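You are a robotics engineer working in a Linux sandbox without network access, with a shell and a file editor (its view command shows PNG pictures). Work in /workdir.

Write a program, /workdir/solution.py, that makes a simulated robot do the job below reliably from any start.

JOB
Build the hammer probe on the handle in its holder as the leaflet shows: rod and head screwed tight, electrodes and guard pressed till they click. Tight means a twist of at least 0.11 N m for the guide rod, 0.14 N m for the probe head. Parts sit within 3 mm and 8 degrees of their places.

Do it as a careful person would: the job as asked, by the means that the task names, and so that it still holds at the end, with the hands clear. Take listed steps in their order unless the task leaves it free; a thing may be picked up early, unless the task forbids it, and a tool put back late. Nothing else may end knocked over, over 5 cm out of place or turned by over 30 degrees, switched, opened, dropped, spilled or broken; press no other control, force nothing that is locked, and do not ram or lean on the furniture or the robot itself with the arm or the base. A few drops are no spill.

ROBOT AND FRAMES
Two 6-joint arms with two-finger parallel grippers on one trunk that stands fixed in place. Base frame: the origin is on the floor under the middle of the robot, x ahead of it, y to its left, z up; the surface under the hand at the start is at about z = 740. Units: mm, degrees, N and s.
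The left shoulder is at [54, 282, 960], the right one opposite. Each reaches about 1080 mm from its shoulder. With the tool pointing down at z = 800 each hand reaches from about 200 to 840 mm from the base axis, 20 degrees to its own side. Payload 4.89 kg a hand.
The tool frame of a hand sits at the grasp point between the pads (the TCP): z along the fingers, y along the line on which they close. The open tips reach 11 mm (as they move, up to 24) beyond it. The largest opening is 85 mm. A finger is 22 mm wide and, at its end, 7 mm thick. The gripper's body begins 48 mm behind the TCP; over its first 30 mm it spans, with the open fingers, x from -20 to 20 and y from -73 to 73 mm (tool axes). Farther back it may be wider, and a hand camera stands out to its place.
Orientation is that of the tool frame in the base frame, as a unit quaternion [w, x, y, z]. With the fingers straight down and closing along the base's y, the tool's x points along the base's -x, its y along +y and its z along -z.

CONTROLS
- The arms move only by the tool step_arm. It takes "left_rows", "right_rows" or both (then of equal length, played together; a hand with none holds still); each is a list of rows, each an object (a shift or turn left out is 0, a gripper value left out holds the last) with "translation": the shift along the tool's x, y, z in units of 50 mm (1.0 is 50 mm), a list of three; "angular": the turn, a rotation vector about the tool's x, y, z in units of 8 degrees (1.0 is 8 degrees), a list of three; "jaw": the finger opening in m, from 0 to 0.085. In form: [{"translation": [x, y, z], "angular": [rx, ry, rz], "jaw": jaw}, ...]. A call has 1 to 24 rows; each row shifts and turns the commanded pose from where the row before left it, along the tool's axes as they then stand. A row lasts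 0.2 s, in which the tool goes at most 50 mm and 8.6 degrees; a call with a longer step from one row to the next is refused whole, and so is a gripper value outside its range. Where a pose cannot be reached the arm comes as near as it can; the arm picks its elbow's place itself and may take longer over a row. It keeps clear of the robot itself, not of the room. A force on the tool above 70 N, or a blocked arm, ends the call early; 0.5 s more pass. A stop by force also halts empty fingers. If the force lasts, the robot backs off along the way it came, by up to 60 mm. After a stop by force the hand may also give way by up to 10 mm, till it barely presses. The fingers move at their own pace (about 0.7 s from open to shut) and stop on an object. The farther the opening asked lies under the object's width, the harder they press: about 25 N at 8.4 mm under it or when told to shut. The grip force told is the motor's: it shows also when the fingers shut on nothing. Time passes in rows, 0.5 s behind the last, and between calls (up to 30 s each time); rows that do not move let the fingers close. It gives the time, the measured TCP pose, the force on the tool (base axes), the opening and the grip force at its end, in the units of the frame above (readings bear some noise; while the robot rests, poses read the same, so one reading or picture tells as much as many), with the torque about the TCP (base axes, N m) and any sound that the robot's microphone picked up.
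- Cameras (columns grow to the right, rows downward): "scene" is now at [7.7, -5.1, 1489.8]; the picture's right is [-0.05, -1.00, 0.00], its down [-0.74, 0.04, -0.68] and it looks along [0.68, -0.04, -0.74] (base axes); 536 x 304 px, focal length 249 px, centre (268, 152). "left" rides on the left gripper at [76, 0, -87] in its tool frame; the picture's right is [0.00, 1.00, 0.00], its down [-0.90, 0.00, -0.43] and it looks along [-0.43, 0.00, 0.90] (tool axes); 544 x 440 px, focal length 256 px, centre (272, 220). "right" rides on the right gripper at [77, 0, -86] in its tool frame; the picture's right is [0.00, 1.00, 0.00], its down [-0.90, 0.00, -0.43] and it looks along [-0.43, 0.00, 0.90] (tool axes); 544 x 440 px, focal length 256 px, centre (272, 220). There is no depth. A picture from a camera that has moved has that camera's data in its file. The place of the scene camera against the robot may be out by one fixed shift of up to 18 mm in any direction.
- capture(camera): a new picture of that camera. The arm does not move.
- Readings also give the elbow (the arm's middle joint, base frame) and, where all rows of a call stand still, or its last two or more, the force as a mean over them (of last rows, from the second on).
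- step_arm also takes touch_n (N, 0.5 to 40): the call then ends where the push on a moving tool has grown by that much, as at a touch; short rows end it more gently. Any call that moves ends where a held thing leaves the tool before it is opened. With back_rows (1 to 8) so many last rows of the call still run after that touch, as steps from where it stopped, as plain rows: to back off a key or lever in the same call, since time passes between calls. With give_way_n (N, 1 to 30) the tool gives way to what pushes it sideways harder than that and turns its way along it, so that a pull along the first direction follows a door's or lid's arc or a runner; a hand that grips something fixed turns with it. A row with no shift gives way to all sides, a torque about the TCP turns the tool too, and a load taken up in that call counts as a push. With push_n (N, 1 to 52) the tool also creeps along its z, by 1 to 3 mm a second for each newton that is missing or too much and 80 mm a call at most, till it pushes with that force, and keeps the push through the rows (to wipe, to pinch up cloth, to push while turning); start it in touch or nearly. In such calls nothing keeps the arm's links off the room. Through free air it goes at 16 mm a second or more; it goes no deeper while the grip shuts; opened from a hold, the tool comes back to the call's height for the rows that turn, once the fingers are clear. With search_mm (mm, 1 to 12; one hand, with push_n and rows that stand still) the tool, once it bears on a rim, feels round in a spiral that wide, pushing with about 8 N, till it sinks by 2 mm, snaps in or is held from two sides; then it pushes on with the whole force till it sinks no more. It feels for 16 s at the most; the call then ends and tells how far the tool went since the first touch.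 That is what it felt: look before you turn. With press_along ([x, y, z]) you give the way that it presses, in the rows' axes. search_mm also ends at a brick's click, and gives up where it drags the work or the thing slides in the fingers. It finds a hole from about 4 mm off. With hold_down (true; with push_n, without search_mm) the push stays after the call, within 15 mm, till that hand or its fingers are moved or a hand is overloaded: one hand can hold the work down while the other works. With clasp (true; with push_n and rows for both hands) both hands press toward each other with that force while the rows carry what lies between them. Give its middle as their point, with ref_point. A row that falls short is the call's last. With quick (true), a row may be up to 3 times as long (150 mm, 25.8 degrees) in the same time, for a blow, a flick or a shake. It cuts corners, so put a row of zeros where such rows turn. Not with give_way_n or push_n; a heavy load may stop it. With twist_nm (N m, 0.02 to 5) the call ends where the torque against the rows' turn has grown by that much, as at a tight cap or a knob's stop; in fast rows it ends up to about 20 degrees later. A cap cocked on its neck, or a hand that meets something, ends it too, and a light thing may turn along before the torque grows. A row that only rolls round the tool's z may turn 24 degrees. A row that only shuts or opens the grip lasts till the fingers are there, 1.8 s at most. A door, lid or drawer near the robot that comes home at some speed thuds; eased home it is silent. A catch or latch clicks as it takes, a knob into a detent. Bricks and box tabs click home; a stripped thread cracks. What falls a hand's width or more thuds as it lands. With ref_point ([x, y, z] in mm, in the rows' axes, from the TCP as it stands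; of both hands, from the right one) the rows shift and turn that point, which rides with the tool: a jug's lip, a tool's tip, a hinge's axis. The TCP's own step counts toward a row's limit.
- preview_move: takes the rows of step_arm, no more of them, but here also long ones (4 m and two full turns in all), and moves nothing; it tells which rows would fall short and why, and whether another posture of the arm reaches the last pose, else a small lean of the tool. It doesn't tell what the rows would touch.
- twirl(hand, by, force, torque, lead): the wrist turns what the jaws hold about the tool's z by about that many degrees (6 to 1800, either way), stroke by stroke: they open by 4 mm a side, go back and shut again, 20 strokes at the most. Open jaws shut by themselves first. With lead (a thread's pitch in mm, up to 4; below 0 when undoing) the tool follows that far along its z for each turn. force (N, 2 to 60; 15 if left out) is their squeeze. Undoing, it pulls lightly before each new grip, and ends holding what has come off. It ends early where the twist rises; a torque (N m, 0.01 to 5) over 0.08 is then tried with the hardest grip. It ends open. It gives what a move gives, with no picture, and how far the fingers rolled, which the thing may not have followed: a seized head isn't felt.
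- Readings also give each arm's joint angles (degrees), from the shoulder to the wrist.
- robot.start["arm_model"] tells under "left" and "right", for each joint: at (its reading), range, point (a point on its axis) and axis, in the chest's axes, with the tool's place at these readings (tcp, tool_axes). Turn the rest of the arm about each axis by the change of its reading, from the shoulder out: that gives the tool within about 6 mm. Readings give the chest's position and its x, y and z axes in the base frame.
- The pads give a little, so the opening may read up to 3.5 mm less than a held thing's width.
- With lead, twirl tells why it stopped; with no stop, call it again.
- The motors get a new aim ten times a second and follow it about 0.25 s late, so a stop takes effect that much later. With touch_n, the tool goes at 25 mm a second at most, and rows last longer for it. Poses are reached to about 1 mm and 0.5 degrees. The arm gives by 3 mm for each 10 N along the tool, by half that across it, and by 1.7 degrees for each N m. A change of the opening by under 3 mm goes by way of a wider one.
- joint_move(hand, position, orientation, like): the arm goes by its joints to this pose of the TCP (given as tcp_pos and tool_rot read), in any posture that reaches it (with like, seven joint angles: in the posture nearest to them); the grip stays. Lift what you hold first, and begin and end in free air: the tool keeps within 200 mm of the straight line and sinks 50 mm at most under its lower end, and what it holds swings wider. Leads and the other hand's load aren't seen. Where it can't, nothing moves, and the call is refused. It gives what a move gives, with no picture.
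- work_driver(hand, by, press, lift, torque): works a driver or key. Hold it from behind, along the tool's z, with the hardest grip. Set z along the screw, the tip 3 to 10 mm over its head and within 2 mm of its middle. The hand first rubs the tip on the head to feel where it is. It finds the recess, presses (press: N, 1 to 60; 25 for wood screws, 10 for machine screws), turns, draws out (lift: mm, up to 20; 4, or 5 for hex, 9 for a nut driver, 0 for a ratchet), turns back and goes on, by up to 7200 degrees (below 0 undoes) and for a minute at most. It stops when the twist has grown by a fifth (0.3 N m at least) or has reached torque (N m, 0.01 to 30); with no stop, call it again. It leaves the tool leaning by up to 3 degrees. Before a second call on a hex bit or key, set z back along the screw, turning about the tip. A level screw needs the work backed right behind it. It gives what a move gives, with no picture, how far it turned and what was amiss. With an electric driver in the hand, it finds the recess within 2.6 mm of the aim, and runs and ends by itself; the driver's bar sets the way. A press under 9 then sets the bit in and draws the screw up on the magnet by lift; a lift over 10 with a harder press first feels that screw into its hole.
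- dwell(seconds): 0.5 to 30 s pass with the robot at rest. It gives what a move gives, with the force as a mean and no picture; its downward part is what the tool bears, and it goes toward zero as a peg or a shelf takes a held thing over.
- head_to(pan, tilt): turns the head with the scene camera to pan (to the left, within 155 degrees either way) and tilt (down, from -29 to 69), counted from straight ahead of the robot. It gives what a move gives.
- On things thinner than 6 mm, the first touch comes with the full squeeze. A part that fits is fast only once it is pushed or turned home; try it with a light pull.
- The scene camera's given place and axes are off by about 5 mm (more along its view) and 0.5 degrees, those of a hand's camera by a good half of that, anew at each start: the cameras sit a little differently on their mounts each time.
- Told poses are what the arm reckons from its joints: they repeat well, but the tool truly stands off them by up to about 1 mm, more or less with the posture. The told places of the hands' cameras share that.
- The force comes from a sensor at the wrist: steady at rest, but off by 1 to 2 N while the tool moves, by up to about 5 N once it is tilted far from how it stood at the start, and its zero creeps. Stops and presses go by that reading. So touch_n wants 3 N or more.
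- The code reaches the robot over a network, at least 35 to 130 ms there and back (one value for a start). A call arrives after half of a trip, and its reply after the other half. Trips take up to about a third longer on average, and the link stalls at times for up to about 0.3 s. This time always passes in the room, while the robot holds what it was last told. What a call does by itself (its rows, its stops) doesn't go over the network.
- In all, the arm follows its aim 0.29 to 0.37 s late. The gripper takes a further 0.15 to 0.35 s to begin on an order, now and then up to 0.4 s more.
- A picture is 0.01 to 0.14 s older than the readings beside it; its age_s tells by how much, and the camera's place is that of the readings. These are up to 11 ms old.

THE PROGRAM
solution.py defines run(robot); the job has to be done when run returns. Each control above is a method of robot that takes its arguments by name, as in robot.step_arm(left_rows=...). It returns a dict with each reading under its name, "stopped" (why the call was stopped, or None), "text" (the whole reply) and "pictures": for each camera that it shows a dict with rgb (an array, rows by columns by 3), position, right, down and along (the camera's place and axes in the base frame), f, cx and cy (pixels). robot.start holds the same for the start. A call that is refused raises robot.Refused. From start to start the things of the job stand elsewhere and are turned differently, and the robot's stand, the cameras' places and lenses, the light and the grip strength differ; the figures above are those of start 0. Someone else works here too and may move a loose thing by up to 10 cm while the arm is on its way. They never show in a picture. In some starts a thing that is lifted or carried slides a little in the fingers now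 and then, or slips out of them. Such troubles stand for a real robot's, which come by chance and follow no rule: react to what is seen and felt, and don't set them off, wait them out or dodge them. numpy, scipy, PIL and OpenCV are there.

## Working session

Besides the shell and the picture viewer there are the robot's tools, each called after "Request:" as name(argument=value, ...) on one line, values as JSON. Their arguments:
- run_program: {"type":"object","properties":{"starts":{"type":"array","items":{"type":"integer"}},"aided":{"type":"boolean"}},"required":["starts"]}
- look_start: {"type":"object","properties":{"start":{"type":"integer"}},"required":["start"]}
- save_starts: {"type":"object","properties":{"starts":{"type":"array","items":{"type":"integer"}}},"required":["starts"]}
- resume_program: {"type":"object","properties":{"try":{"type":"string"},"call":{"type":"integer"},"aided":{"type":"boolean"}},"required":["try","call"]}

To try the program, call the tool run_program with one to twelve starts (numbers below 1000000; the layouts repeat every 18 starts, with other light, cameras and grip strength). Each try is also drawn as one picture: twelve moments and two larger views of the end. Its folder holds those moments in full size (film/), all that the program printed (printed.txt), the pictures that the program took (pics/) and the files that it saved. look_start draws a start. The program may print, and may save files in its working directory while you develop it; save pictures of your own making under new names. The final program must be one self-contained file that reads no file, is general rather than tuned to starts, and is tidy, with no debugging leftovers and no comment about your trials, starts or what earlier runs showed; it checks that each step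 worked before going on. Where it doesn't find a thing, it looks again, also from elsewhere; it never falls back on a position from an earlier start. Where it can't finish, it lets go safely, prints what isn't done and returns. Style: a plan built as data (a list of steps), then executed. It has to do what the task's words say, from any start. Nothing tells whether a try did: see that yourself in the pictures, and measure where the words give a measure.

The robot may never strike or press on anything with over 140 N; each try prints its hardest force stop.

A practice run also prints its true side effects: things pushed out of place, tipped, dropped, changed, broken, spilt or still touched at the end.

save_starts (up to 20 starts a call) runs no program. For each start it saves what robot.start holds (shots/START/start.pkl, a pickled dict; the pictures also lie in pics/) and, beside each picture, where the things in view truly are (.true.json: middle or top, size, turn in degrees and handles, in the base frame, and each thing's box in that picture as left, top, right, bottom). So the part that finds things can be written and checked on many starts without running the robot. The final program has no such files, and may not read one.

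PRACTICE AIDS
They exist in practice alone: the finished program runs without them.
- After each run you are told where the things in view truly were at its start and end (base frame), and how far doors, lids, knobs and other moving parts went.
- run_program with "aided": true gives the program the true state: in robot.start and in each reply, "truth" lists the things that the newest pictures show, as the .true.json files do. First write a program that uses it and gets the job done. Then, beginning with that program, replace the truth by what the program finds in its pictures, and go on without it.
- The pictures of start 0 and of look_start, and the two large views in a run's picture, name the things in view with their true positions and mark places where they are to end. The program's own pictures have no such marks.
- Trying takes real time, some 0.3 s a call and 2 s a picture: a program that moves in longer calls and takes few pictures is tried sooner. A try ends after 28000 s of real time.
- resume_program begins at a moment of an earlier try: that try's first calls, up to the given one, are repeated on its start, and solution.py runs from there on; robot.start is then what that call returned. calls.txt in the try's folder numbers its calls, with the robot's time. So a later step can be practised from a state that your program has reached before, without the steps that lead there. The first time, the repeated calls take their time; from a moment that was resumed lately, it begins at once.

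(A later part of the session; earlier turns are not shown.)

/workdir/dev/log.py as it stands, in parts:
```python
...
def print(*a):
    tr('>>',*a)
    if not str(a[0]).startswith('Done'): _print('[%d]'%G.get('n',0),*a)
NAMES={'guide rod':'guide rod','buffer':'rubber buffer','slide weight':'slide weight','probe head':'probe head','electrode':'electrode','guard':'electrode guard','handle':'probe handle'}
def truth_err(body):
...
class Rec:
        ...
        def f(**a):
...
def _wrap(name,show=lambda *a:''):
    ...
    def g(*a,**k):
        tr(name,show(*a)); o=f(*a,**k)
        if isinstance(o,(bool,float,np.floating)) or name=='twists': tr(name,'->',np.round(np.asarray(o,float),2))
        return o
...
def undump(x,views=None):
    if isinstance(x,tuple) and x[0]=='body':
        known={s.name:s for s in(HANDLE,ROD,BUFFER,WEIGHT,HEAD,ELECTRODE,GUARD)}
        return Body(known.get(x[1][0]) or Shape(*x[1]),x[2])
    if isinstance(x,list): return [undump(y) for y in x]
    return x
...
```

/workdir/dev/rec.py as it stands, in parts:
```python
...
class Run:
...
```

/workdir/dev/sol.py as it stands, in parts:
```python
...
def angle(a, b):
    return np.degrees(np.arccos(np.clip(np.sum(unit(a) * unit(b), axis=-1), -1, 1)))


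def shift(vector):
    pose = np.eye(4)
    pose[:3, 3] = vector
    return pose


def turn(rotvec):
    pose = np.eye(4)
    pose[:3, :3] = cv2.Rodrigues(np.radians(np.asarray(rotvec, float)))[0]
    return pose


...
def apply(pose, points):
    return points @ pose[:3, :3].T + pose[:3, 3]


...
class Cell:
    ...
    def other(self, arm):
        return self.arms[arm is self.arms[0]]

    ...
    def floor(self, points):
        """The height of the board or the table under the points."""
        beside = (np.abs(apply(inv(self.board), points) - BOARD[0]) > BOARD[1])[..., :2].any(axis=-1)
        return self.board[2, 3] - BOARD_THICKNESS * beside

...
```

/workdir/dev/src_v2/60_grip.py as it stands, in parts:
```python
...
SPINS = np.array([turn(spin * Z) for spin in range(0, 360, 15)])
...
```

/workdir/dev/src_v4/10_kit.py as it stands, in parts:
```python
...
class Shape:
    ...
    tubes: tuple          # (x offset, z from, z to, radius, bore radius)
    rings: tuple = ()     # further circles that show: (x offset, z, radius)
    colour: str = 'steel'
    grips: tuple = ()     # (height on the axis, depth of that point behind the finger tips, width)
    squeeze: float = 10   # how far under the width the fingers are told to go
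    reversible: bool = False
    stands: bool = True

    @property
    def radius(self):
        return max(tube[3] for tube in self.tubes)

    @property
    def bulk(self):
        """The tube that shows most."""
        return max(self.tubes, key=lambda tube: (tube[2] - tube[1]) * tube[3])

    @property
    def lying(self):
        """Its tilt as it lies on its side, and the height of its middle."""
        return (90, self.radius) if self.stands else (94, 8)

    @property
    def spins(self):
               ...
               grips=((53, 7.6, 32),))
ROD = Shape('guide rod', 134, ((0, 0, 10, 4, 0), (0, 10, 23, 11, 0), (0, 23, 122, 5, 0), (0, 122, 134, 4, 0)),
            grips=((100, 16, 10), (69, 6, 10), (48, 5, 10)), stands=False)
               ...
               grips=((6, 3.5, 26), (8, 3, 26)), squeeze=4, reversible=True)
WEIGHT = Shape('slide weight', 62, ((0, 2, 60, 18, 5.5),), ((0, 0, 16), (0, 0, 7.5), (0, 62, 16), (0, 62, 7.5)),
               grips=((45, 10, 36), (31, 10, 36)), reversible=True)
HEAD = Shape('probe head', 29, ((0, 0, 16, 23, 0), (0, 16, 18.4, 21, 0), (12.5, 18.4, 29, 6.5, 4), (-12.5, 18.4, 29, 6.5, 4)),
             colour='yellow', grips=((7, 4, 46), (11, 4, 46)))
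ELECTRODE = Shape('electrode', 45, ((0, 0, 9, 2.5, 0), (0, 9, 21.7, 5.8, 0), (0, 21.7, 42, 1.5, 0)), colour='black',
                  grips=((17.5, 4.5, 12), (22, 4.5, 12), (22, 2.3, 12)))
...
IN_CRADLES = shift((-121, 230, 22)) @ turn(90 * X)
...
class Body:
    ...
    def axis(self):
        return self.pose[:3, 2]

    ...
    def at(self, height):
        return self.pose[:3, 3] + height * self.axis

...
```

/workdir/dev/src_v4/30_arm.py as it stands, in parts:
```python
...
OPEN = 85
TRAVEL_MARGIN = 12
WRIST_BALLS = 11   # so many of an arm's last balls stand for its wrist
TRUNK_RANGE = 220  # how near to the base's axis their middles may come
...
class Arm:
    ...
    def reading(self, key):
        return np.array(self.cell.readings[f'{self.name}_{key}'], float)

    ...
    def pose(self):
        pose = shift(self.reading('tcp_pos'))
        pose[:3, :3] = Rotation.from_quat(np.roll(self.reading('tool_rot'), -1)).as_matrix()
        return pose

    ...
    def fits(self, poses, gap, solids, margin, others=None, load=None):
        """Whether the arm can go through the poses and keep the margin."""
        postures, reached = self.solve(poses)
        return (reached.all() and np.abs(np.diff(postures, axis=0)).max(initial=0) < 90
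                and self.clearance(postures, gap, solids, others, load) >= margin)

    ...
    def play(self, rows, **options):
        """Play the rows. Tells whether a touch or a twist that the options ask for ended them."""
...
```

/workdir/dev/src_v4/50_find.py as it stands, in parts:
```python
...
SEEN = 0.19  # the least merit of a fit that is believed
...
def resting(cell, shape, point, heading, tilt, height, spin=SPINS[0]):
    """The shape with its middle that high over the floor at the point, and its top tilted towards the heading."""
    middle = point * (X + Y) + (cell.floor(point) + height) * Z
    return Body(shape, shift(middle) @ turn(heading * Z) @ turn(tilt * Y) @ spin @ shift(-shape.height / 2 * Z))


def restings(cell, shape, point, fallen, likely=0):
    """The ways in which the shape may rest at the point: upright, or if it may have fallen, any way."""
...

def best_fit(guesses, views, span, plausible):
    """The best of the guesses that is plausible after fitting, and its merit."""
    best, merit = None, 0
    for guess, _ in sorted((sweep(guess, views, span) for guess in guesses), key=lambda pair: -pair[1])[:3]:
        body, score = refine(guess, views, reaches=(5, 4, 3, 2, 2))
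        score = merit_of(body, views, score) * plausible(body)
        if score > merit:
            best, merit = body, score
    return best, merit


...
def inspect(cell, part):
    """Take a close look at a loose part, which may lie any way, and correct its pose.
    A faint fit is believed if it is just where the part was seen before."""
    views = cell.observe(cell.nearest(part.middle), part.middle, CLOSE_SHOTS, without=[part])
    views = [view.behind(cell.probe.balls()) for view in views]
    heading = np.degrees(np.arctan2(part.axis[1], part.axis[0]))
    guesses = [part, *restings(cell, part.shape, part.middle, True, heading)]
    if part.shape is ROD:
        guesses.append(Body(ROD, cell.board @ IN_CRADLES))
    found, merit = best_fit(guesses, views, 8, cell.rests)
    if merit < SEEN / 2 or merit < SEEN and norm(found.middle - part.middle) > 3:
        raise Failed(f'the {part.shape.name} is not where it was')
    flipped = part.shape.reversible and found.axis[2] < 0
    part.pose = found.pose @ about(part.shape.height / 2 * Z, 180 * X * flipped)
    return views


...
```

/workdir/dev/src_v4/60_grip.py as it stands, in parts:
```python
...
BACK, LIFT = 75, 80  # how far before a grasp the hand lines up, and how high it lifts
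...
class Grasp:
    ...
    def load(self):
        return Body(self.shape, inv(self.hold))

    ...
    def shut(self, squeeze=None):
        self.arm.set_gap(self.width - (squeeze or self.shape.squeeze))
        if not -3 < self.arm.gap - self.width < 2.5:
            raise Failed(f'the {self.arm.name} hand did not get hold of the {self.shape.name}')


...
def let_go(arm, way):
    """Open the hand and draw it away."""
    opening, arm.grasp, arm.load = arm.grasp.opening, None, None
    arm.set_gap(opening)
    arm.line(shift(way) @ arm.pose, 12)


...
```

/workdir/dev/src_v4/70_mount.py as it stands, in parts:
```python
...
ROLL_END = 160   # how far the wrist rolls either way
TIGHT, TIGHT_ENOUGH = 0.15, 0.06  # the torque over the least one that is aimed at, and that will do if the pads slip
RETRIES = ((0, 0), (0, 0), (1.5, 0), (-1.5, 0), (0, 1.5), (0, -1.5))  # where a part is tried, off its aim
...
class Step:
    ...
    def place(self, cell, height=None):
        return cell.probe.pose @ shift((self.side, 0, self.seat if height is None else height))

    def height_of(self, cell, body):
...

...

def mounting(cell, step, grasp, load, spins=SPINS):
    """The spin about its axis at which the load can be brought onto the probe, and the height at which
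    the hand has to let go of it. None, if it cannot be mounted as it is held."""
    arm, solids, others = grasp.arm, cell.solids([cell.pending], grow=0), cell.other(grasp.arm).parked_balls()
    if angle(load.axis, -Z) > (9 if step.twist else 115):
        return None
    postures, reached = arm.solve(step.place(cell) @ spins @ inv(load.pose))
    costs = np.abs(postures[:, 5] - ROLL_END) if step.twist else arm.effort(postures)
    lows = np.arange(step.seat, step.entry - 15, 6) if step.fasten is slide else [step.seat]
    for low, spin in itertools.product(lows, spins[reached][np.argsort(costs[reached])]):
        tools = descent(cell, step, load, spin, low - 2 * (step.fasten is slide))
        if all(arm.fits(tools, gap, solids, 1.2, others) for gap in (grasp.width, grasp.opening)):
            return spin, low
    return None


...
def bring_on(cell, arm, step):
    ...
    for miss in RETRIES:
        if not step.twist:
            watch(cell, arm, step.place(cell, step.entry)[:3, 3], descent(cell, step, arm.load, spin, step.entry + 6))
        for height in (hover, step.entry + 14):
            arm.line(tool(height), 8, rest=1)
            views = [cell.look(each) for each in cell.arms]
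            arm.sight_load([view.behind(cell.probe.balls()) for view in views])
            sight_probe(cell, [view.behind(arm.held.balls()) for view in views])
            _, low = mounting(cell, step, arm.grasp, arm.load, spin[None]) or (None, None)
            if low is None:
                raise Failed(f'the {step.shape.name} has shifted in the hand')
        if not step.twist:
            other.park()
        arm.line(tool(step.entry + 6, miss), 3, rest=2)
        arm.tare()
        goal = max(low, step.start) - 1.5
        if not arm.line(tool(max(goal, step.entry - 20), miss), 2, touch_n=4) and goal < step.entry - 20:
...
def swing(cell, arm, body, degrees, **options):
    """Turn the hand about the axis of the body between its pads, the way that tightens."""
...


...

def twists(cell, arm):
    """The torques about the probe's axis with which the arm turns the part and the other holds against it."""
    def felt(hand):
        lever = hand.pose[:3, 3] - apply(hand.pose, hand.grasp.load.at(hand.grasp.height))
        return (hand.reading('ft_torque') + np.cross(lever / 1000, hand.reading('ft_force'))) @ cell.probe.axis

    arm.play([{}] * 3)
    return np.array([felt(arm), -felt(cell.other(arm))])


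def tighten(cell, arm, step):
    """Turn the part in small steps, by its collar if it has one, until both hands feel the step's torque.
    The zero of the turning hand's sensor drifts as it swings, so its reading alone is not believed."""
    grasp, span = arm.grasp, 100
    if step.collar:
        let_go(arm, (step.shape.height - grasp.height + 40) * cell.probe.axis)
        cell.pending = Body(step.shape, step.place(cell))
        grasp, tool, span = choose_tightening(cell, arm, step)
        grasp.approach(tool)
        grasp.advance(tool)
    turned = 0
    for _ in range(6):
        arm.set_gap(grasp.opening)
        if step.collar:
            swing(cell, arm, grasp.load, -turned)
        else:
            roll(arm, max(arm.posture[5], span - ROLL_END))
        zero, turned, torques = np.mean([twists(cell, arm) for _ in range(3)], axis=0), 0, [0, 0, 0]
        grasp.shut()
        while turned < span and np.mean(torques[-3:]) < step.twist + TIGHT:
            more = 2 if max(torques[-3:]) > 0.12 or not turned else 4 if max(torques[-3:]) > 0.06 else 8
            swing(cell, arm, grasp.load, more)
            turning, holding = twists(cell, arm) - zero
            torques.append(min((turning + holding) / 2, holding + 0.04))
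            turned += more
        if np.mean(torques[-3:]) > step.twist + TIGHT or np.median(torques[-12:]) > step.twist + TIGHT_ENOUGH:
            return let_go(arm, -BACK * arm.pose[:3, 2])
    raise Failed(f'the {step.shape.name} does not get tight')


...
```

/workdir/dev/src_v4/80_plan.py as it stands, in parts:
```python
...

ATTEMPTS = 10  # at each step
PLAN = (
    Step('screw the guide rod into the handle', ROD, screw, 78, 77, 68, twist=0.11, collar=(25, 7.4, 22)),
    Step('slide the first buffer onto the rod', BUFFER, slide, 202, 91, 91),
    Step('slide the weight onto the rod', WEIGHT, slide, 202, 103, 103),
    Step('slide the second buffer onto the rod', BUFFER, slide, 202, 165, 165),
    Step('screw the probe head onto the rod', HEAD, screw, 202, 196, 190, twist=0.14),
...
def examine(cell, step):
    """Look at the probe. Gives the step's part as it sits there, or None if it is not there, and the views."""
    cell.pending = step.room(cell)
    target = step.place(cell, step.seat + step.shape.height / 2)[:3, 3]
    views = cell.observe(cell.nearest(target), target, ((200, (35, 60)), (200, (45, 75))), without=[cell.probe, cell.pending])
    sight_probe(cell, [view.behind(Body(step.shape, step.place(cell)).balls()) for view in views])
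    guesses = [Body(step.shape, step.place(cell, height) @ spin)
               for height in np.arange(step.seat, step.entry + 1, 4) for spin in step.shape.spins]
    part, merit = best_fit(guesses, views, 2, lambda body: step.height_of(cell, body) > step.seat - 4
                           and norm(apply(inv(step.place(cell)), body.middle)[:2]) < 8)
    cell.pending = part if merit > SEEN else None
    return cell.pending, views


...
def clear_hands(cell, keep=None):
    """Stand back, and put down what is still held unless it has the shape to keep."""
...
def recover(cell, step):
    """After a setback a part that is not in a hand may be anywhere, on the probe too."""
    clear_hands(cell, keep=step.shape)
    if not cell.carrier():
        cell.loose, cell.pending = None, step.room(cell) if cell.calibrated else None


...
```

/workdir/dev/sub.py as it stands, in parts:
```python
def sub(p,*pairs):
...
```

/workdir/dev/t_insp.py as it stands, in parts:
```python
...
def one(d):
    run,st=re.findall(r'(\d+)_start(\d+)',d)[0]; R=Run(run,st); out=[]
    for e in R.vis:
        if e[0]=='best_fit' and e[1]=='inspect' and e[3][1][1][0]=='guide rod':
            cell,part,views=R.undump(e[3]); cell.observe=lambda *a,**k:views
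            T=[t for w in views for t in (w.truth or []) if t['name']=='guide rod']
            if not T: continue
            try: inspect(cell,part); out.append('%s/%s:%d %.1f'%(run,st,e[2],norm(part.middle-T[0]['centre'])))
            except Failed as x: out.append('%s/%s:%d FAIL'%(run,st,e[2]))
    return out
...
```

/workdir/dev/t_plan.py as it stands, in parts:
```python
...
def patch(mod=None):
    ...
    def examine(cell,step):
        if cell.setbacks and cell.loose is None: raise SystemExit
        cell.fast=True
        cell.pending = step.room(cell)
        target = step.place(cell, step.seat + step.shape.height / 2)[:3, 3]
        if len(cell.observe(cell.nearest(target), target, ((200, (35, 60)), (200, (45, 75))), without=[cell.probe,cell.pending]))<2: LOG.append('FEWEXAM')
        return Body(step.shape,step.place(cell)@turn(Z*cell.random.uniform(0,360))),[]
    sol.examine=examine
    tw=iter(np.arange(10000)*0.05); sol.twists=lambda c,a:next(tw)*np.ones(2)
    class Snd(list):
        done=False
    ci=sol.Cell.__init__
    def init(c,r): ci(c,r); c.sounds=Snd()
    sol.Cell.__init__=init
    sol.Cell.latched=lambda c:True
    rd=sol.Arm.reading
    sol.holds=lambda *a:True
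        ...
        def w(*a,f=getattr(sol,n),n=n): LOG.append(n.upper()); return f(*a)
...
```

```bash
cd /workdir; cat > /tmp/e.py <<'E'
import sys; sys.path.insert(0,'dev')
from sub import sub
sub('src/70_mount.py',
("TIGHT, TIGHT_ENOUGH = 0.15, 0.06  # the torque over the least one that is aimed at, and that will do if the pads slip",
 "TIGHT, TIGHT_ENOUGH = 0.15, 0.09  # the torque over the least one that is aimed at, and that will do if the pads slip"),
('''def twists(cell, arm):
    """The torques about the probe's axis with which the arm turns the part and the other holds against it."""
    def felt(hand):
        lever = hand.pose[:3, 3] - apply(hand.pose, hand.grasp.load.at(hand.grasp.height))
        return (hand.reading('ft_torque') + np.cross(lever / 1000, hand.reading('ft_force'))) @ cell.probe.axis

    arm.play([{}] * 3)
    return np.array([felt(arm), -felt(cell.other(arm))])


def tighten(cell, arm, step):
    """Turn the part in small steps, by its collar if it has one, until both hands feel the step's torque.
    The zero of the turning hand's sensor drifts as it swings, so its reading alone is not believed."""
''','''def twist(cell, arm, step):
    """The torque in the thread that the arm turns. A sensor's zero drifts as a leaning hand swings,
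    so the torque on a collar is read at the hand that holds the handle."""
    gauge, sign = (cell.other(arm), -1) if step.collar else (arm, 1)
    arm.play([{}] * 3)
    lever = gauge.pose[:3, 3] - apply(gauge.pose, gauge.grasp.load.at(gauge.grasp.height))
    return sign * (gauge.reading('ft_torque') + np.cross(lever / 1000, gauge.reading('ft_force'))) @ cell.probe.axis


def tighten(cell, arm, step):
    """Turn the part in small steps, by its collar if it has one, until the torque is well over the step's least."""
'''),
("""    turned = 0
    for _ in range(6):
""","""    turned, torques = 0, [0, 0, 0]
    for stroke in range(6):
"""),
("""        zero, turned, torques = np.mean([twists(cell, arm) for _ in range(3)], axis=0), 0, [0, 0, 0]
        grasp.shut()
        while turned < span and np.mean(torques[-3:]) < step.twist + TIGHT:
            more = 2 if max(torques[-3:]) > 0.12 or not turned else 4 if max(torques[-3:]) > 0.06 else 8
            swing(cell, arm, grasp.load, more)
            turning, holding = twists(cell, arm) - zero
            torques.append(min((turning + holding) / 2, holding + 0.04))
            turned += more
        if np.mean(torques[-3:]) > step.twist + TIGHT or np.median(torques[-12:]) > step.twist + TIGHT_ENOUGH:
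            return let_go(arm, -BACK * arm.pose[:3, 2])
""","""        zero, turned, tight = np.mean([twist(cell, arm, step) for _ in range(4)]), 0, False
        grasp.shut()
        while turned < span and not tight:
            more = 2 if max(torques[-3:]) > 0.12 or not turned else 4 if max(torques[-3:]) > 0.06 else 8
            swing(cell, arm, grasp.load, more)
            turned += more
            torques.append(twist(cell, arm, step) - zero)
            tight = max(np.mean(torques[-3:]), torques[-1] - 0.12) > step.twist + TIGHT
        if tight or stroke and np.sort(torques)[-3:].mean() > step.twist + TIGHT_ENOUGH:
            return let_go(arm, -BACK * arm.pose[:3, 2])
"""),
("def mounting(cell, step, grasp, load, spins=SPINS):","def mounting(cell, step, grasp, load, spins=SPINS, margin=SNUG):"),
("arm.fits(tools, gap, solids, 1.2, others) for gap","arm.fits(tools, gap, solids, margin, others) for gap"),
("mounting(cell, step, arm.grasp, arm.load, spin[None]) or","mounting(cell, step, arm.grasp, arm.load, spin[None], -0.5) or"))
sub('src/50_find.py',
('''    """The shape with its middle that high over the floor at the point, and its top tilted towards the heading."""
    middle = point * (X + Y) + (cell.floor(point) + height) * Z
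    return Body(shape, shift(middle) @ turn(heading * Z) @ turn(tilt * Y) @ spin @ shift(-shape.height / 2 * Z))
''','''    """The shape with its core over the point, its middle that high over the floor, and its top tilted towards the heading."""
    body = Body(shape, turn(heading * Z) @ turn(tilt * Y) @ spin)
    return Body(shape, shift((point - body.core) * (X + Y) + (cell.floor(point) + height - body.middle[2]) * Z) @ body.pose)
'''),
("""    heading = np.degrees(np.arctan2(part.axis[1], part.axis[0]))
    guesses = [part, *restings(cell, part.shape, part.middle, True, heading)]
    if part.shape is ROD:
        guesses.append(Body(ROD, cell.board @ IN_CRADLES))
    found, merit = best_fit(guesses, views, 8, cell.rests)
    if merit < SEEN / 2 or merit < SEEN and norm(found.middle - part.middle) > 3:
""","""    found, cradled = part, [Body(ROD, cell.board @ IN_CRADLES)] * (part.shape is ROD)
    for _ in range(2):
        guess, heading = found, np.degrees(np.arctan2(found.axis[1], found.axis[0]))
        found, merit = best_fit([guess, *cradled, *restings(cell, part.shape, guess.core, True, heading)], views, 8, cell.rests)
        if found is None or norm(found.middle - guess.middle) < 3:
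            break
    if merit < SEEN / 2 or merit < SEEN and norm(found.middle - part.middle) > 3:
"""))
sub('src/10_kit.py',("""    @property
    def lowest(self):
""","""    @property
    def core(self):
        \"\"\"The middle of its bulk.\"\"\"
        return self.at(np.mean(self.shape.bulk[1:3]))

    @property
    def lowest(self):
"""))
sub('src/30_arm.py',("TRAVEL_MARGIN = 12\n","TRAVEL_MARGIN, SNUG = 12, 1.2  # the room that a hand keeps on its way, and at a part\n"))
sub('src/80_plan.py',("""    guesses = [Body(step.shape, step.place(cell, height) @ spin)
               for height in np.arange(step.seat, step.entry + 1, 4) for spin in step.shape.spins]
    part, merit = best_fit(guesses, views, 2, lambda body: step.height_of(cell, body) > step.seat - 4
                           and norm(apply(inv(step.place(cell)), body.middle)[:2]) < 8)
""","""    poses = [step.place(cell, height) for height in np.arange(step.seat, step.entry + 1, 4)]
    poses += [step.place(cell, step.entry - 2) @ spin @ turn(tilt * X) for spin in SPINS[::3] for tilt in COCKED]
    part, merit = best_fit([Body(step.shape, pose @ spin) for pose in poses for spin in step.shape.spins], views, 2,
                           lambda body: step.height_of(cell, body) > step.seat - 4
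                           and norm(apply(inv(step.place(cell)), body.at(0))[:2]) < 7 + step.shape.radius / 3)
"""),("""ATTEMPTS = 10  # at each step
""","""ATTEMPTS = 10  # at each step
COCKED = (15, 33)  # tilts at which a part may hang on the probe
"""),
("""    \"\"\"After a setback a part that is not in a hand may be anywhere, on the probe too.\"\"\"
    clear_hands(cell, keep=step.shape)
""","""    \"\"\"After a setback a part that is not in a hand may be anywhere, on the probe too.
    After every other setback a held part is put down, to be taken anew.\"\"\"
    clear_hands(cell, keep=step.shape if cell.setbacks % 2 else None)
"""))
import re
s=open('src/60_grip.py').read(); s=re.sub(r', 1\.2([,)])',r', SNUG\1',s); open('src/60_grip.py','w').write(s)
E
python /tmp/e.py; python dev/build.py >/dev/null; grep -n "1\.2\b" src/*.py; sed -i "s/sol.twists=lambda c,a:next(tw)\*np.ones(2)/sol.twist=lambda c,a,s:next(tw)/" dev/t_plan.py; sed -i "s/'twists'/'twist'/g" dev/log.py
cat > dev/t_re.py <<'E'
# replays all recorded inspects and examines with the present code
import glob,re,sys
from rec import *
from multiprocessing import Pool
NAMES={'guide rod':'guide rod','buffer':'rubber buffer','slide weight':'slide weight','probe head':'probe head','electrode':'electrode','guard':'electrode guard'}
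def one(d):
    run,st=re.findall(r'(\d+)_start(\d+)',d)[0]; R=Run(run,st); out=[]; n=0
    for e in R.vis:
        if e[0]!='best_fit' or e[1]!=sys.argv[1]: continue
        cell,part,views=R.undump(e[3]); cell.observe=lambda *a,**k:views; n+=1
        T=[t for w in views for t in (w.truth or []) if t['name']==NAMES[part.shape.name]]
        old=R.undump(e[6]); err=lambda b:min([norm(b.middle-t['centre']) for t in T] or [-1]) if b else -1
        if e[1]=='inspect':
            try: inspect(cell,part); new=part
            except Failed as x: new=None
            if new is None or err(new)>3 or err(old)>3: out.append('%s/%s:%d %s old %.1f(%.2f) new %.1f'%(run,st,e[2],part.shape.name,err(old),e[7],err(new)))
        else:
            k=max(k for k in R.states if k<=e[2]); step=PLAN[R.states[k]['step']]
            sol.sight_probe=lambda *a:None
            new,_=examine(cell,step); was=old if e[7]>SEEN else None
            there=any(norm(np.subtract(t['centre'],step.place(cell)[:3,3])[:2])<14 and t['centre'][2]>step.place(cell)[2,3] for t in T)
            if (new is None)!=(was is None) or (new is not None)!=there or new and (err(new)>2.5 or norm(new.middle-was.middle)>1): out.append('%s/%s:%d %s there %d old %.1f(%.2f) new %.1f tilt %d'%(run,st,e[2],part.shape.name,there,err(old),e[7],err(new),angle(new.axis,Z) if new else -1))
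    return out,n
with Pool(2) as p:
    N=0
    for o,n in p.imap(one,sorted(sum((glob.glob('/workdir/runs/%s_start*'%r) for r in sys.argv[2:]),[]))):
        N+=n
        for l in o: print(l,flush=True)
print(N)
E
time dev/py dev/t_re.py examine 026 027
```

```text
src/20_vision.py:7:           'orange': ((0.42, 1.2), (0.35, 9), (-9, 9)),
src/30_arm.py:6:TRAVEL_MARGIN, SNUG = 12, 1.2  # the room that a hand keeps on its way, and at a part
026/62:197 guide rod there 1 old 1.0(0.34) new -1.0 tilt -1
026/62:231 buffer there 0 old 1.6(0.41) new -1.0 tilt -1
026/62:297 slide weight there 0 old 1.1(0.42) new -1.0 tilt -1
026/63:205 guide rod there 1 old 0.7(0.28) new -1.0 tilt -1
026/63:239 buffer there 0 old 1.0(0.33) new -1.0 tilt -1
026/63:335 slide weight there 0 old 1.9(0.33) new -1.0 tilt -1
026/63:365 buffer there 0 old 0.8(0.32) new -1.0 tilt -1
026/63:563 probe head there 0 old 0.7(0.39) new -1.0 tilt -1
026/63:611 electrode there 0 old 1.5(0.34) new -1.0 tilt -1
026/63:642 electrode there 1 old 1.4(0.23) new -1.0 tilt -1
026/64:203 guide rod there 1 old 0.6(0.31) new -1.0 tilt -1
026/64:239 buffer there 0 old 0.8(0.39) new -1.0 tilt -1
026/64:271 slide weight there 0 old 1.0(0.38) new -1.0 tilt -1
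026/64:302 buffer there 0 old 1.5(0.30) new -1.0 tilt -1
026/64:406 probe head there 0 old 0.9(0.48) new -1.0 tilt -1
026/64:462 electrode there 0 old 0.6(0.43) new -1.0 tilt -1
026/64:522 electrode there 1 old 0.4(0.46) new -1.0 tilt -1
026/65:175 guide rod there 1 old 1.1(0.35) new -1.0 tilt -1
026/65:278 buffer there 0 old 0.7(0.45) new -1.0 tilt -1
026/65:309 slide weight there 0 old 0.9(0.42) new -1.0 tilt -1
026/65:342 buffer there 0 old 0.4(0.40) new -1.0 tilt -1
026/65:455 probe head there 0 old 1.1(0.55) new -1.0 tilt -1
026/65:520 electrode there 0 old 0.7(0.54) new -1.0 tilt -1
026/65:551 electrode there 1 old 1.3(0.42) new -1.0 tilt -1
026/66:161 guide rod there 1 old 0.4(0.29) new -1.0 tilt -1
026/66:197 buffer there 0 old 0.6(0.37) new -1.0 tilt -1
026/66:232 slide weight there 0 old 0.6(0.36) new -1.0 tilt -1
026/66:264 buffer there 0 old 0.7(0.30) new -1.0 tilt -1
026/66:386 probe head there 0 old 0.5(0.43) new -1.0 tilt -1
026/66:440 electrode there 0 old 0.4(0.44) new -1.0 tilt -1
026/66:470 electrode there 1 old 0.2(0.48) new -1.0 tilt -1
026/67:361 guide rod there 1 old 0.7(0.40) new -1.0 tilt -1
026/67:399 buffer there 0 old 0.7(0.44) new -1.0 tilt -1
026/67:433 slide weight there 0 old 1.3(0.49) new -1.0 tilt -1
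026/67:467 buffer there 0 old 1.2(0.43) new -1.0 tilt -1
026/67:637 probe head there 0 old 0.7(0.54) new -1.0 tilt -1
026/67:704 electrode there 0 old 0.6(0.54) new 12.5 tilt 25
026/67:743 electrode there 0 old 20.9(0.09) new 19.7 tilt 21
026/67:763 electrode there 0 old 22.1(0.17) new 12.5 tilt 30
026/67:823 electrode there 0 old 27.5(0.08) new 9.4 tilt 29
026/67:842 electrode there 0 old 29.0(0.23) new 19.3 tilt 13
026/68:159 guide rod there 1 old 0.9(0.31) new -1.0 tilt -1
026/68:195 buffer there 0 old 1.2(0.36) new -1.0 tilt -1
026/68:228 slide weight there 0 old 0.5(0.40) new -1.0 tilt -1
026/68:260 buffer there 0 old 1.4(0.32) new -1.0 tilt -1
026/68:398 probe head there 0 old 0.6(0.48) new -1.0 tilt -1
026/68:462 electrode there 0 old 0.8(0.50) new -1.0 tilt -1
026/68:535 electrode there 1 old 0.9(0.51) new -1.0 tilt -1
026/69:180 guide rod there 1 old 0.1(0.31) new -1.0 tilt -1
026/69:216 buffer there 0 old 0.5(0.39) new -1.0 tilt -1
026/69:250 slide weight there 0 old 0.5(0.37) new -1.0 tilt -1
026/69:284 buffer there 0 old 0.3(0.37) new -1.0 tilt -1
026/69:412 probe head there 0 old 0.7(0.50) new -1.0 tilt -1
026/69:475 electrode there 0 old 0.2(0.47) new -1.0 tilt -1
026/69:603 electrode there 1 old 0.4(0.40) new -1.0 tilt -1
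027/70:204 guide rod there 1 old 1.2(0.35) new -1.0 tilt -1
027/70:238 buffer there 0 old 1.3(0.42) new -1.0 tilt -1
027/70:336 slide weight there 0 old 1.1(0.41) new -1.0 tilt -1
027/70:373 buffer there 0 old 1.2(0.41) new -1.0 tilt -1
027/70:456 probe head there 0 old 0.4(0.50) new -1.0 tilt -1
027/70:487 electrode there 0 old 1.0(0.56) new -1.0 tilt -1
027/70:556 electrode there 1 old 1.2(0.48) new -1.0 tilt -1
027/71:149 guide rod there 1 old 0.7(0.28) new -1.0 tilt -1
027/71:231 buffer there 0 old 0.7(0.32) new -1.0 tilt -1
027/71:263 slide weight there 0 old 1.2(0.35) new -1.0 tilt -1
027/71:296 buffer there 0 old 0.7(0.32) new -1.0 tilt -1
027/71:387 probe head there 0 old 0.5(0.45) new -1.0 tilt -1
027/71:438 electrode there 0 old 0.9(0.52) new -1.0 tilt -1
027/71:467 electrode there 1 old 0.8(0.45) new -1.0 tilt -1
027/72:159 guide rod there 1 old 0.7(0.34) new -1.0 tilt -1
027/72:192 buffer there 0 old 1.1(0.44) new -1.0 tilt -1
027/72:226 slide weight there 0 old 1.0(0.46) new -1.0 tilt -1
027/72:262 buffer there 0 old 1.0(0.42) new -1.0 tilt -1
027/72:351 probe head there 0 old 0.9(0.50) new -1.0 tilt -1
027/72:416 electrode there 0 old 0.4(0.58) new -1.0 tilt -1
027/73:343 guide rod there 1 old 1.6(0.36) new -1.0 tilt -1
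027/73:376 buffer there 0 old 1.2(0.45) new -1.0 tilt -1
027/73:410 slide weight there 0 old 0.9(0.40) new -1.0 tilt -1
027/73:442 buffer there 0 old 1.4(0.40) new -1.0 tilt -1
027/73:524 probe head there 0 old 1.5(0.56) new -1.0 tilt -1
027/73:557 electrode there 0 old 0.9(0.55) new -1.0 tilt -1
027/73:591 electrode there 1 old 1.1(0.54) new -1.0 tilt -1
027/74:278 guide rod there 1 old 0.6(0.27) new -1.0 tilt -1
027/74:350 buffer there 0 old 0.8(0.33) new -1.0 tilt -1
027/74:378 slide weight there 0 old 0.7(0.38) new -1.0 tilt -1
027/74:420 buffer there 0 old 0.6(0.27) new -1.0 tilt -1
027/74:510 probe head there 0 old 0.6(0.41) new -1.0 tilt -1
027/74:543 electrode there 0 old 0.8(0.48) new -1.0 tilt -1
027/74:601 electrode there 1 old 1.3(0.32) new -1.0 tilt -1
027/75:154 guide rod there 1 old 1.6(0.41) new -1.0 tilt -1
027/75:188 buffer there 0 old 1.8(0.45) new -1.0 tilt -1
027/75:220 slide weight there 0 old 1.1(0.52) new -1.0 tilt -1
027/75:276 buffer there 0 old 1.4(0.49) new -1.0 tilt -1
027/75:394 probe head there 0 old 2.2(0.56) new -1.0 tilt -1
027/75:431 electrode there 0 old 1.7(0.47) new -1.0 tilt -1
027/75:494 electrode there 1 old 2.0(0.59) new -1.0 tilt -1
027/76:144 guide rod there 1 old 0.7(0.33) new -1.0 tilt -1
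027/76:180 buffer there 0 old 1.1(0.42) new -1.0 tilt -1
027/76:223 slide weight there 0 old 1.0(0.44) new -1.0 tilt -1
027/76:254 buffer there 0 old 0.9(0.33) new -1.0 tilt -1
027/76:337 probe head there 0 old 0.9(0.49) new -1.0 tilt -1
027/76:393 electrode there 0 old 0.3(0.51) new -1.0 tilt -1
027/76:453 electrode there 1 old 0.8(0.62) new -1.0 tilt -1
027/77:439 guide rod there 1 old 1.7(0.39) new -1.0 tilt -1
027/77:513 buffer there 0 old 1.5(0.49) new -1.0 tilt -1
027/77:550 slide weight there 0 old 1.7(0.49) new -1.0 tilt -1
027/77:581 buffer there 0 old 1.4(0.41) new -1.0 tilt -1
027/77:667 probe head there 0 old 1.3(0.54) new -1.0 tilt -1
027/77:749 electrode there 0 old 1.1(0.52) new -1.0 tilt -1
027/77:777 electrode there 0 old 28.1(0.23) new 19.6 tilt 5
027/78:197 guide rod there 1 old 1.3(0.32) new -1.0 tilt -1
027/78:234 buffer there 0 old 1.1(0.39) new -1.0 tilt -1
027/78:267 slide weight there 0 old 0.6(0.42) new -1.0 tilt -1
027/78:301 buffer there 0 old 0.7(0.38) new -1.0 tilt -1
027/78:385 probe head there 0 old 1.0(0.46) new -1.0 tilt -1
027/78:416 electrode there 0 old 0.8(0.51) new -1.0 tilt -1
027/78:451 electrode there 1 old 0.5(0.52) new -1.0 tilt -1
027/79:149 guide rod there 1 old 2.0(0.37) new -1.0 tilt -1
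027/79:182 buffer there 0 old 1.9(0.42) new -1.0 tilt -1
027/79:215 slide weight there 0 old 2.4(0.43) new -1.0 tilt -1
027/79:245 buffer there 0 old 2.2(0.34) new -1.0 tilt -1
027/79:329 probe head there 0 old 2.1(0.52) new -1.0 tilt -1
027/79:394 electrode there 0 old 1.8(0.48) new -1.0 tilt -1
027/79:423 electrode there 1 old 2.3(0.60) new -1.0 tilt -1
027/80:154 guide rod there 1 old 1.4(0.38) new -1.0 tilt -1
027/80:228 buffer there 0 old 1.1(0.42) new -1.0 tilt -1
027/80:262 slide weight there 0 old 1.0(0.45) new -1.0 tilt -1
027/80:293 buffer there 0 old 0.8(0.38) new -1.0 tilt -1
027/80:426 probe head there 0 old 1.5(0.52) new -1.0 tilt -1
027/80:490 electrode there 0 old 1.4(0.60) new -1.0 tilt -1
027/80:520 electrode there 1 old 1.0(0.63) new -1.0 tilt -1
027/81:166 guide rod there 1 old 1.1(0.30) new -1.0 tilt -1
027/81:200 buffer there 1 old 4.5(0.09) new -1.0 tilt -1
238
real	0m34.739s
user	1m6.043s
sys	0m1.514s
```

```bash
cd /workdir; time dev/py dev/t_re.py inspect 026 027
```

```text
026/62:332 buffer old 9.7(0.14) new 0.8
026/62:351 buffer old 10.9(0.20) new 1.2
026/62:373 buffer old 9.5(0.22) new 1.0
026/62:392 buffer old 8.2(0.20) new 1.1
026/67:107 guide rod old 251.4(0.02) new -1.0
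026/67:147 guide rod old 4.8(0.25) new 4.7
026/67:472 probe head old -1.0(0.00) new -1.0
026/67:642 electrode old 1.1(0.40) new 13.7
026/67:676 electrode old 0.8(0.29) new 13.6
026/69:528 electrode old 17.4(0.06) new -1.0
027/70:527 electrode old 0.7(0.36) new 13.7
027/72:488 electrode old 13.9(0.37) new 13.9
027/72:515 electrode old 13.7(0.38) new 13.6
027/72:856 electrode old 13.2(0.34) new 1.5
027/77:850 electrode old 2.2(0.47) new 12.0
224
real	0m31.147s
user	0m58.757s
sys	0m1.262s
```

```bash
cd /workdir && wc -l src/*.py && ls dev runs | head -100
```

```text
   97 src/00_base.py
  113 src/10_kit.py
  226 src/20_vision.py
  244 src/30_arm.py
  113 src/40_cell.py
  194 src/50_find.py
  250 src/60_grip.py
  313 src/70_mount.py
  109 src/80_plan.py
 1659 total
dev:
base.py
build.py
collect1.py
data.py
drop.py
e1.py
e10.py
e11.py
e12.py
e2.py
e3.py
e4.py
e5.py
e6.py
e7.py
e8.py
e9.py
fake.py
fault.py
few.py
list.py
log.py
mont.py
over.py
py
rec.py
selfmap.py
sol.py
src_v1
src_v2
src_v3
src_v4
sub.py
summ.py
t_cal.py
t_col.py
t_dbg.py
t_dims.py
t_fall.py
t_far.py
t_feat.py
t_feat2.py
t_find.py
t_guard.py
t_insp.py
t_lens.py
t_load.py
t_merit.py
t_mnt.py
t_plan.py
t_re.py
t_refind.py
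t_rod.py
t_room.py
t_route.py
t_short.py
t_steel.py
t_streak.py
t_streak2.py
t_twist.py
t_w.py
t_why.py
truecal.pkl
undo.py
zoom.py

runs:
002_start1
003_start0
004_start0
005_start0
006_start18
007_start0
008_start0
009_start0
010_start0
011_start0
012_start0
013_start0
014_start0
015_start0
016_start1
016_start10
016_start11
017_start0
017_start12
017_start13
017_start15
017_start17
017_start2
017_start29
017_start3
017_start5
017_start7
017_start8
017_start9
018_start0
018_start2
018_start3
```

```bash
cd /workdir && cat src/00_base.py src/10_kit.py
```

```text
"""Build the hammer probe on the handle in its holder, as the leaflet shows.

The hand cameras find the parts by fitting edge models to their pictures, every move is checked
against a model of the work place, and every joint is checked by touch, sound and sight.
Units are mm, degrees, N and N m. Poses are 4 x 4 matrices, in the base frame unless said otherwise.
"""
import copy
import itertools
import re
from collections.abc import Callable
from dataclasses import dataclass
from functools import cache, partial

import cv2
import numpy as np
from numpy.linalg import inv, norm
from scipy import ndimage
from scipy.spatial.distance import cdist
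from scipy.spatial.transform import Rotation


class Failed(Exception):
    """Something did not work; another try may mend it."""


# ---------------------------------------------------------------------------------------- geometry

X, Y, Z = np.eye(3)


def unit(vectors):
    return vectors / np.maximum(norm(vectors, axis=-1, keepdims=True), 1e-9)


def angle(a, b):
    return np.degrees(np.arccos(np.clip(np.sum(unit(a) * unit(b), axis=-1), -1, 1)))


def shift(vector):
    pose = np.eye(4)
    pose[:3, 3] = vector
    return pose


def turn(rotvec):
    pose = np.eye(4)
    pose[:3, :3] = cv2.Rodrigues(np.radians(np.asarray(rotvec, float)))[0]
    return pose


def rotvec_of(poses):
    return Rotation.from_matrix(poses[..., :3, :3]).as_rotvec(degrees=True)


def apply(pose, points):
    return points @ pose[:3, :3].T + pose[:3, 3]


def about(point, rotvec):
    """The motion that turns about an axis through the point."""
    return shift(point) @ turn(rotvec) @ shift(-point)


def blend(start, end, count):
    """count + 1 poses along the straight way from start to end."""
    rotvec, way = rotvec_of(inv(start) @ end), end[:3, 3] - start[:3, 3]
    return np.array([shift(way * s) @ start @ turn(rotvec * s) for s in np.linspace(0, 1, count + 1)])


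DOWN = turn(180 * Y)
SPINS = np.array([turn(spin * Z) for spin in range(0, 360, 15)])


def pointing(yaw, lean):
    """A tool that points down, leant towards the heading yaw, with its camera on the low side."""
    return turn(yaw * Z) @ turn(-lean * Y) @ DOWN


class Solids:
    """Boxes and cylinders, each given as (pose of its middle, half sizes, is it round)."""

    def __init__(self, items):
        into = np.array([inv(pose) for pose, _, _ in items], np.float32)
        self.axes, self.offsets = into[:, :3, :3].transpose(1, 2, 0), into[:, :3, 3].T
        self.half = np.array([half for _, half, _ in items], np.float32).T
        self.round = np.array([is_round for _, _, is_round in items])

    def distance(self, points):
        """The signed distance from each point to the nearest solid."""
        points = points.astype(np.float32)
        x, y, z = (np.abs(points @ self.axes[k] + self.offsets[k]) for k in range(3))
        x, y = np.where(self.round, np.sqrt(x * x + y * y), x), np.where(self.round, 0, y)
        x, y, z = x - self.half[0], y - self.half[1], z - self.half[2]
        outside = np.sqrt(np.maximum(x, 0) ** 2 + np.maximum(y, 0) ** 2 + np.maximum(z, 0) ** 2)
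        return (outside + np.minimum(np.maximum(np.maximum(x, y), z), 0)).min(axis=-1)


# ----------------------------------------------------------------------------------------- the kit

@dataclass(frozen=True)
class Shape:
    """A turned part. Its frame has z along its axis, from its foot to its top as it is mounted."""
    name: str
    height: float
    tubes: tuple          # (x offset, z from, z to, radius, bore radius)
    rings: tuple = ()     # further circles that show: (x offset, z, radius)
    colour: str = 'steel'
    grips: tuple = ()     # (height on the axis, depth of that point behind the finger tips, width)
    squeeze: float = 10   # how far under the width the fingers are told to go
    reversible: bool = False
    stands: bool = True

    @property
    def radius(self):
        return max(tube[3] for tube in self.tubes)

    @property
    def bulk(self):
        """The tube that shows most."""
        return max(self.tubes, key=lambda tube: (tube[2] - tube[1]) * tube[3])

    @property
    def lying(self):
        """Its tilt as it lies on its side, and the height of its middle."""
        return (90, self.radius) if self.stands else (94, 8)

    @property
    def spins(self):
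        """The turns about its axis that make it look different."""
        return [turn(spin * Z) for spin in ((0, 45, 90, 135) if any(tube[0] for tube in self.tubes) else (0,))]


HOLDER = Shape('holder', 34, ((0, 0.5, 7.6, 44, 0), (0, 8, 33.7, 29.8, 18)), colour='brown')
HANDLE = Shape('handle', 78, ((0, 0, 62, 15.9, 0), (0, 62, 78, 15.6, 0)), ((0, 78, 5.5), (0, 76.5, 4.2)),
               grips=((53, 7.6, 32),))
ROD = Shape('guide rod', 134, ((0, 0, 10, 4, 0), (0, 10, 23, 11, 0), (0, 23, 122, 5, 0), (0, 122, 134, 4, 0)),
            grips=((100, 16, 10), (69, 6, 10), (48, 5, 10)), stands=False)
BUFFER = Shape('buffer', 12, ((0, 1.5, 10.5, 13, 5.5), (0, 0, 12, 11.5, 7.3)), colour='red',
               grips=((6, 3.5, 26), (8, 3, 26)), squeeze=4, reversible=True)
WEIGHT = Shape('slide weight', 62, ((0, 2, 60, 18, 5.5),), ((0, 0, 16), (0, 0, 7.5), (0, 62, 16), (0, 62, 7.5)),
               grips=((45, 10, 36), (31, 10, 36)), reversible=True)
HEAD = Shape('probe head', 29, ((0, 0, 16, 23, 0), (0, 16, 18.4, 21, 0), (12.5, 18.4, 29, 6.5, 4), (-12.5, 18.4, 29, 6.5, 4)),
             colour='yellow', grips=((7, 4, 46), (11, 4, 46)))
ELECTRODE = Shape('electrode', 45, ((0, 0, 9, 2.5, 0), (0, 9, 21.7, 5.8, 0), (0, 21.7, 42, 1.5, 0)), colour='black',
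                  grips=((17.5, 4.5, 12), (22, 4.5, 12), (22, 2.3, 12)))
GUARD = Shape('guard', 56, ((0, 0, 52, 25, 21.5), (0, 52, 56, 22, 0)), colour='orange', grips=((38, 10, 50),))

TABLE_TOP, BOARD_THICKNESS = 740, 9
# In the board's frame, whose origin lies on the board's top under the handle. Boxes are (middle, half sizes).
IN_CRADLES = shift((-121, 230, 22)) @ turn(90 * X)
BOARD = ((-30, 0, -4.5), (170, 317, 4.5))
TABLE = ((0, 0, -109), (900, 900, 100))
FITTINGS = (((-63, -220, 6), (40, 15, 6)), ((-121, 181, 13), (20, 5, 13)), ((-121, 123, 13), (20, 5, 13)))
# What is kept clear of behind the board, and beyond each of its ends.
BEHIND = (((415, 0, 0), (200, 350, 60)), ((435, 0, 0), (200, 350, 140)), ((455, 0, 0), (200, 350, 270)))
BEYOND = (((0, 200, 0), (300, 200, 30)), ((0, 235, 0), (300, 200, 85)))
# What is kept clear of until the handle has been found, and until the loose parts have been.
UNKNOWN = (((100, 0, 0), (600, 900, 130)), ((450, 0, 0), (220, 900, 270)))
BLANKET = ((0, 0, 0), (300, 400, 62))


@dataclass(eq=False)
class Body:
    shape: Shape
    pose: np.ndarray

    @property
    def axis(self):
        return self.pose[:3, 2]

    @property
    def middle(self):
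        return self.at(self.shape.height / 2)

    @property
    def core(self):
        """The middle of its bulk."""
        return self.at(np.mean(self.shape.bulk[1:3]))

    @property
    def lowest(self):
        sine = norm(self.axis[:2])
        return min(apply(self.pose, x * X + z * Z)[2] - radius * sine
                   for x, low, high, radius, _ in self.shape.tubes for z in (low, high))

    def at(self, height):
        return self.pose[:3, 3] + height * self.axis

    def solids(self, grow=0):
        return [(self.pose @ shift((x, 0, (low + high) / 2)), np.add((radius, radius, (high - low) / 2), grow), True)
                for x, low, high, radius, _ in self.shape.tubes]

    def balls(self):
        """Balls (x, y, z, radius) that stand for the body while it is carried."""
        return np.array([(*apply(self.pose, np.array([x, 0, z])), radius)
                         for x, low, high, radius, _ in self.shape.tubes
                         for z in np.linspace(low, high, 3 + int((high - low) / max(radius, 4)))[1:-1]])


def joined(*pieces):
    """One shape out of several, each given as (shape, x offset, height of its foot)."""
    tubes = [(x + dx, low + dz, high + dz, *radii) for shape, dx, dz in pieces for x, low, high, *radii in shape.tubes]
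    rings = [(x + dx, z + dz, radius) for shape, dx, dz in pieces for x, z, radius in shape.rings]
    return Shape('probe', max(tube[2] for tube in tubes), tuple(tubes), tuple(rings))


def boxes(frame, items):
    return [(frame @ shift(middle), half, False) for middle, half in items]
```

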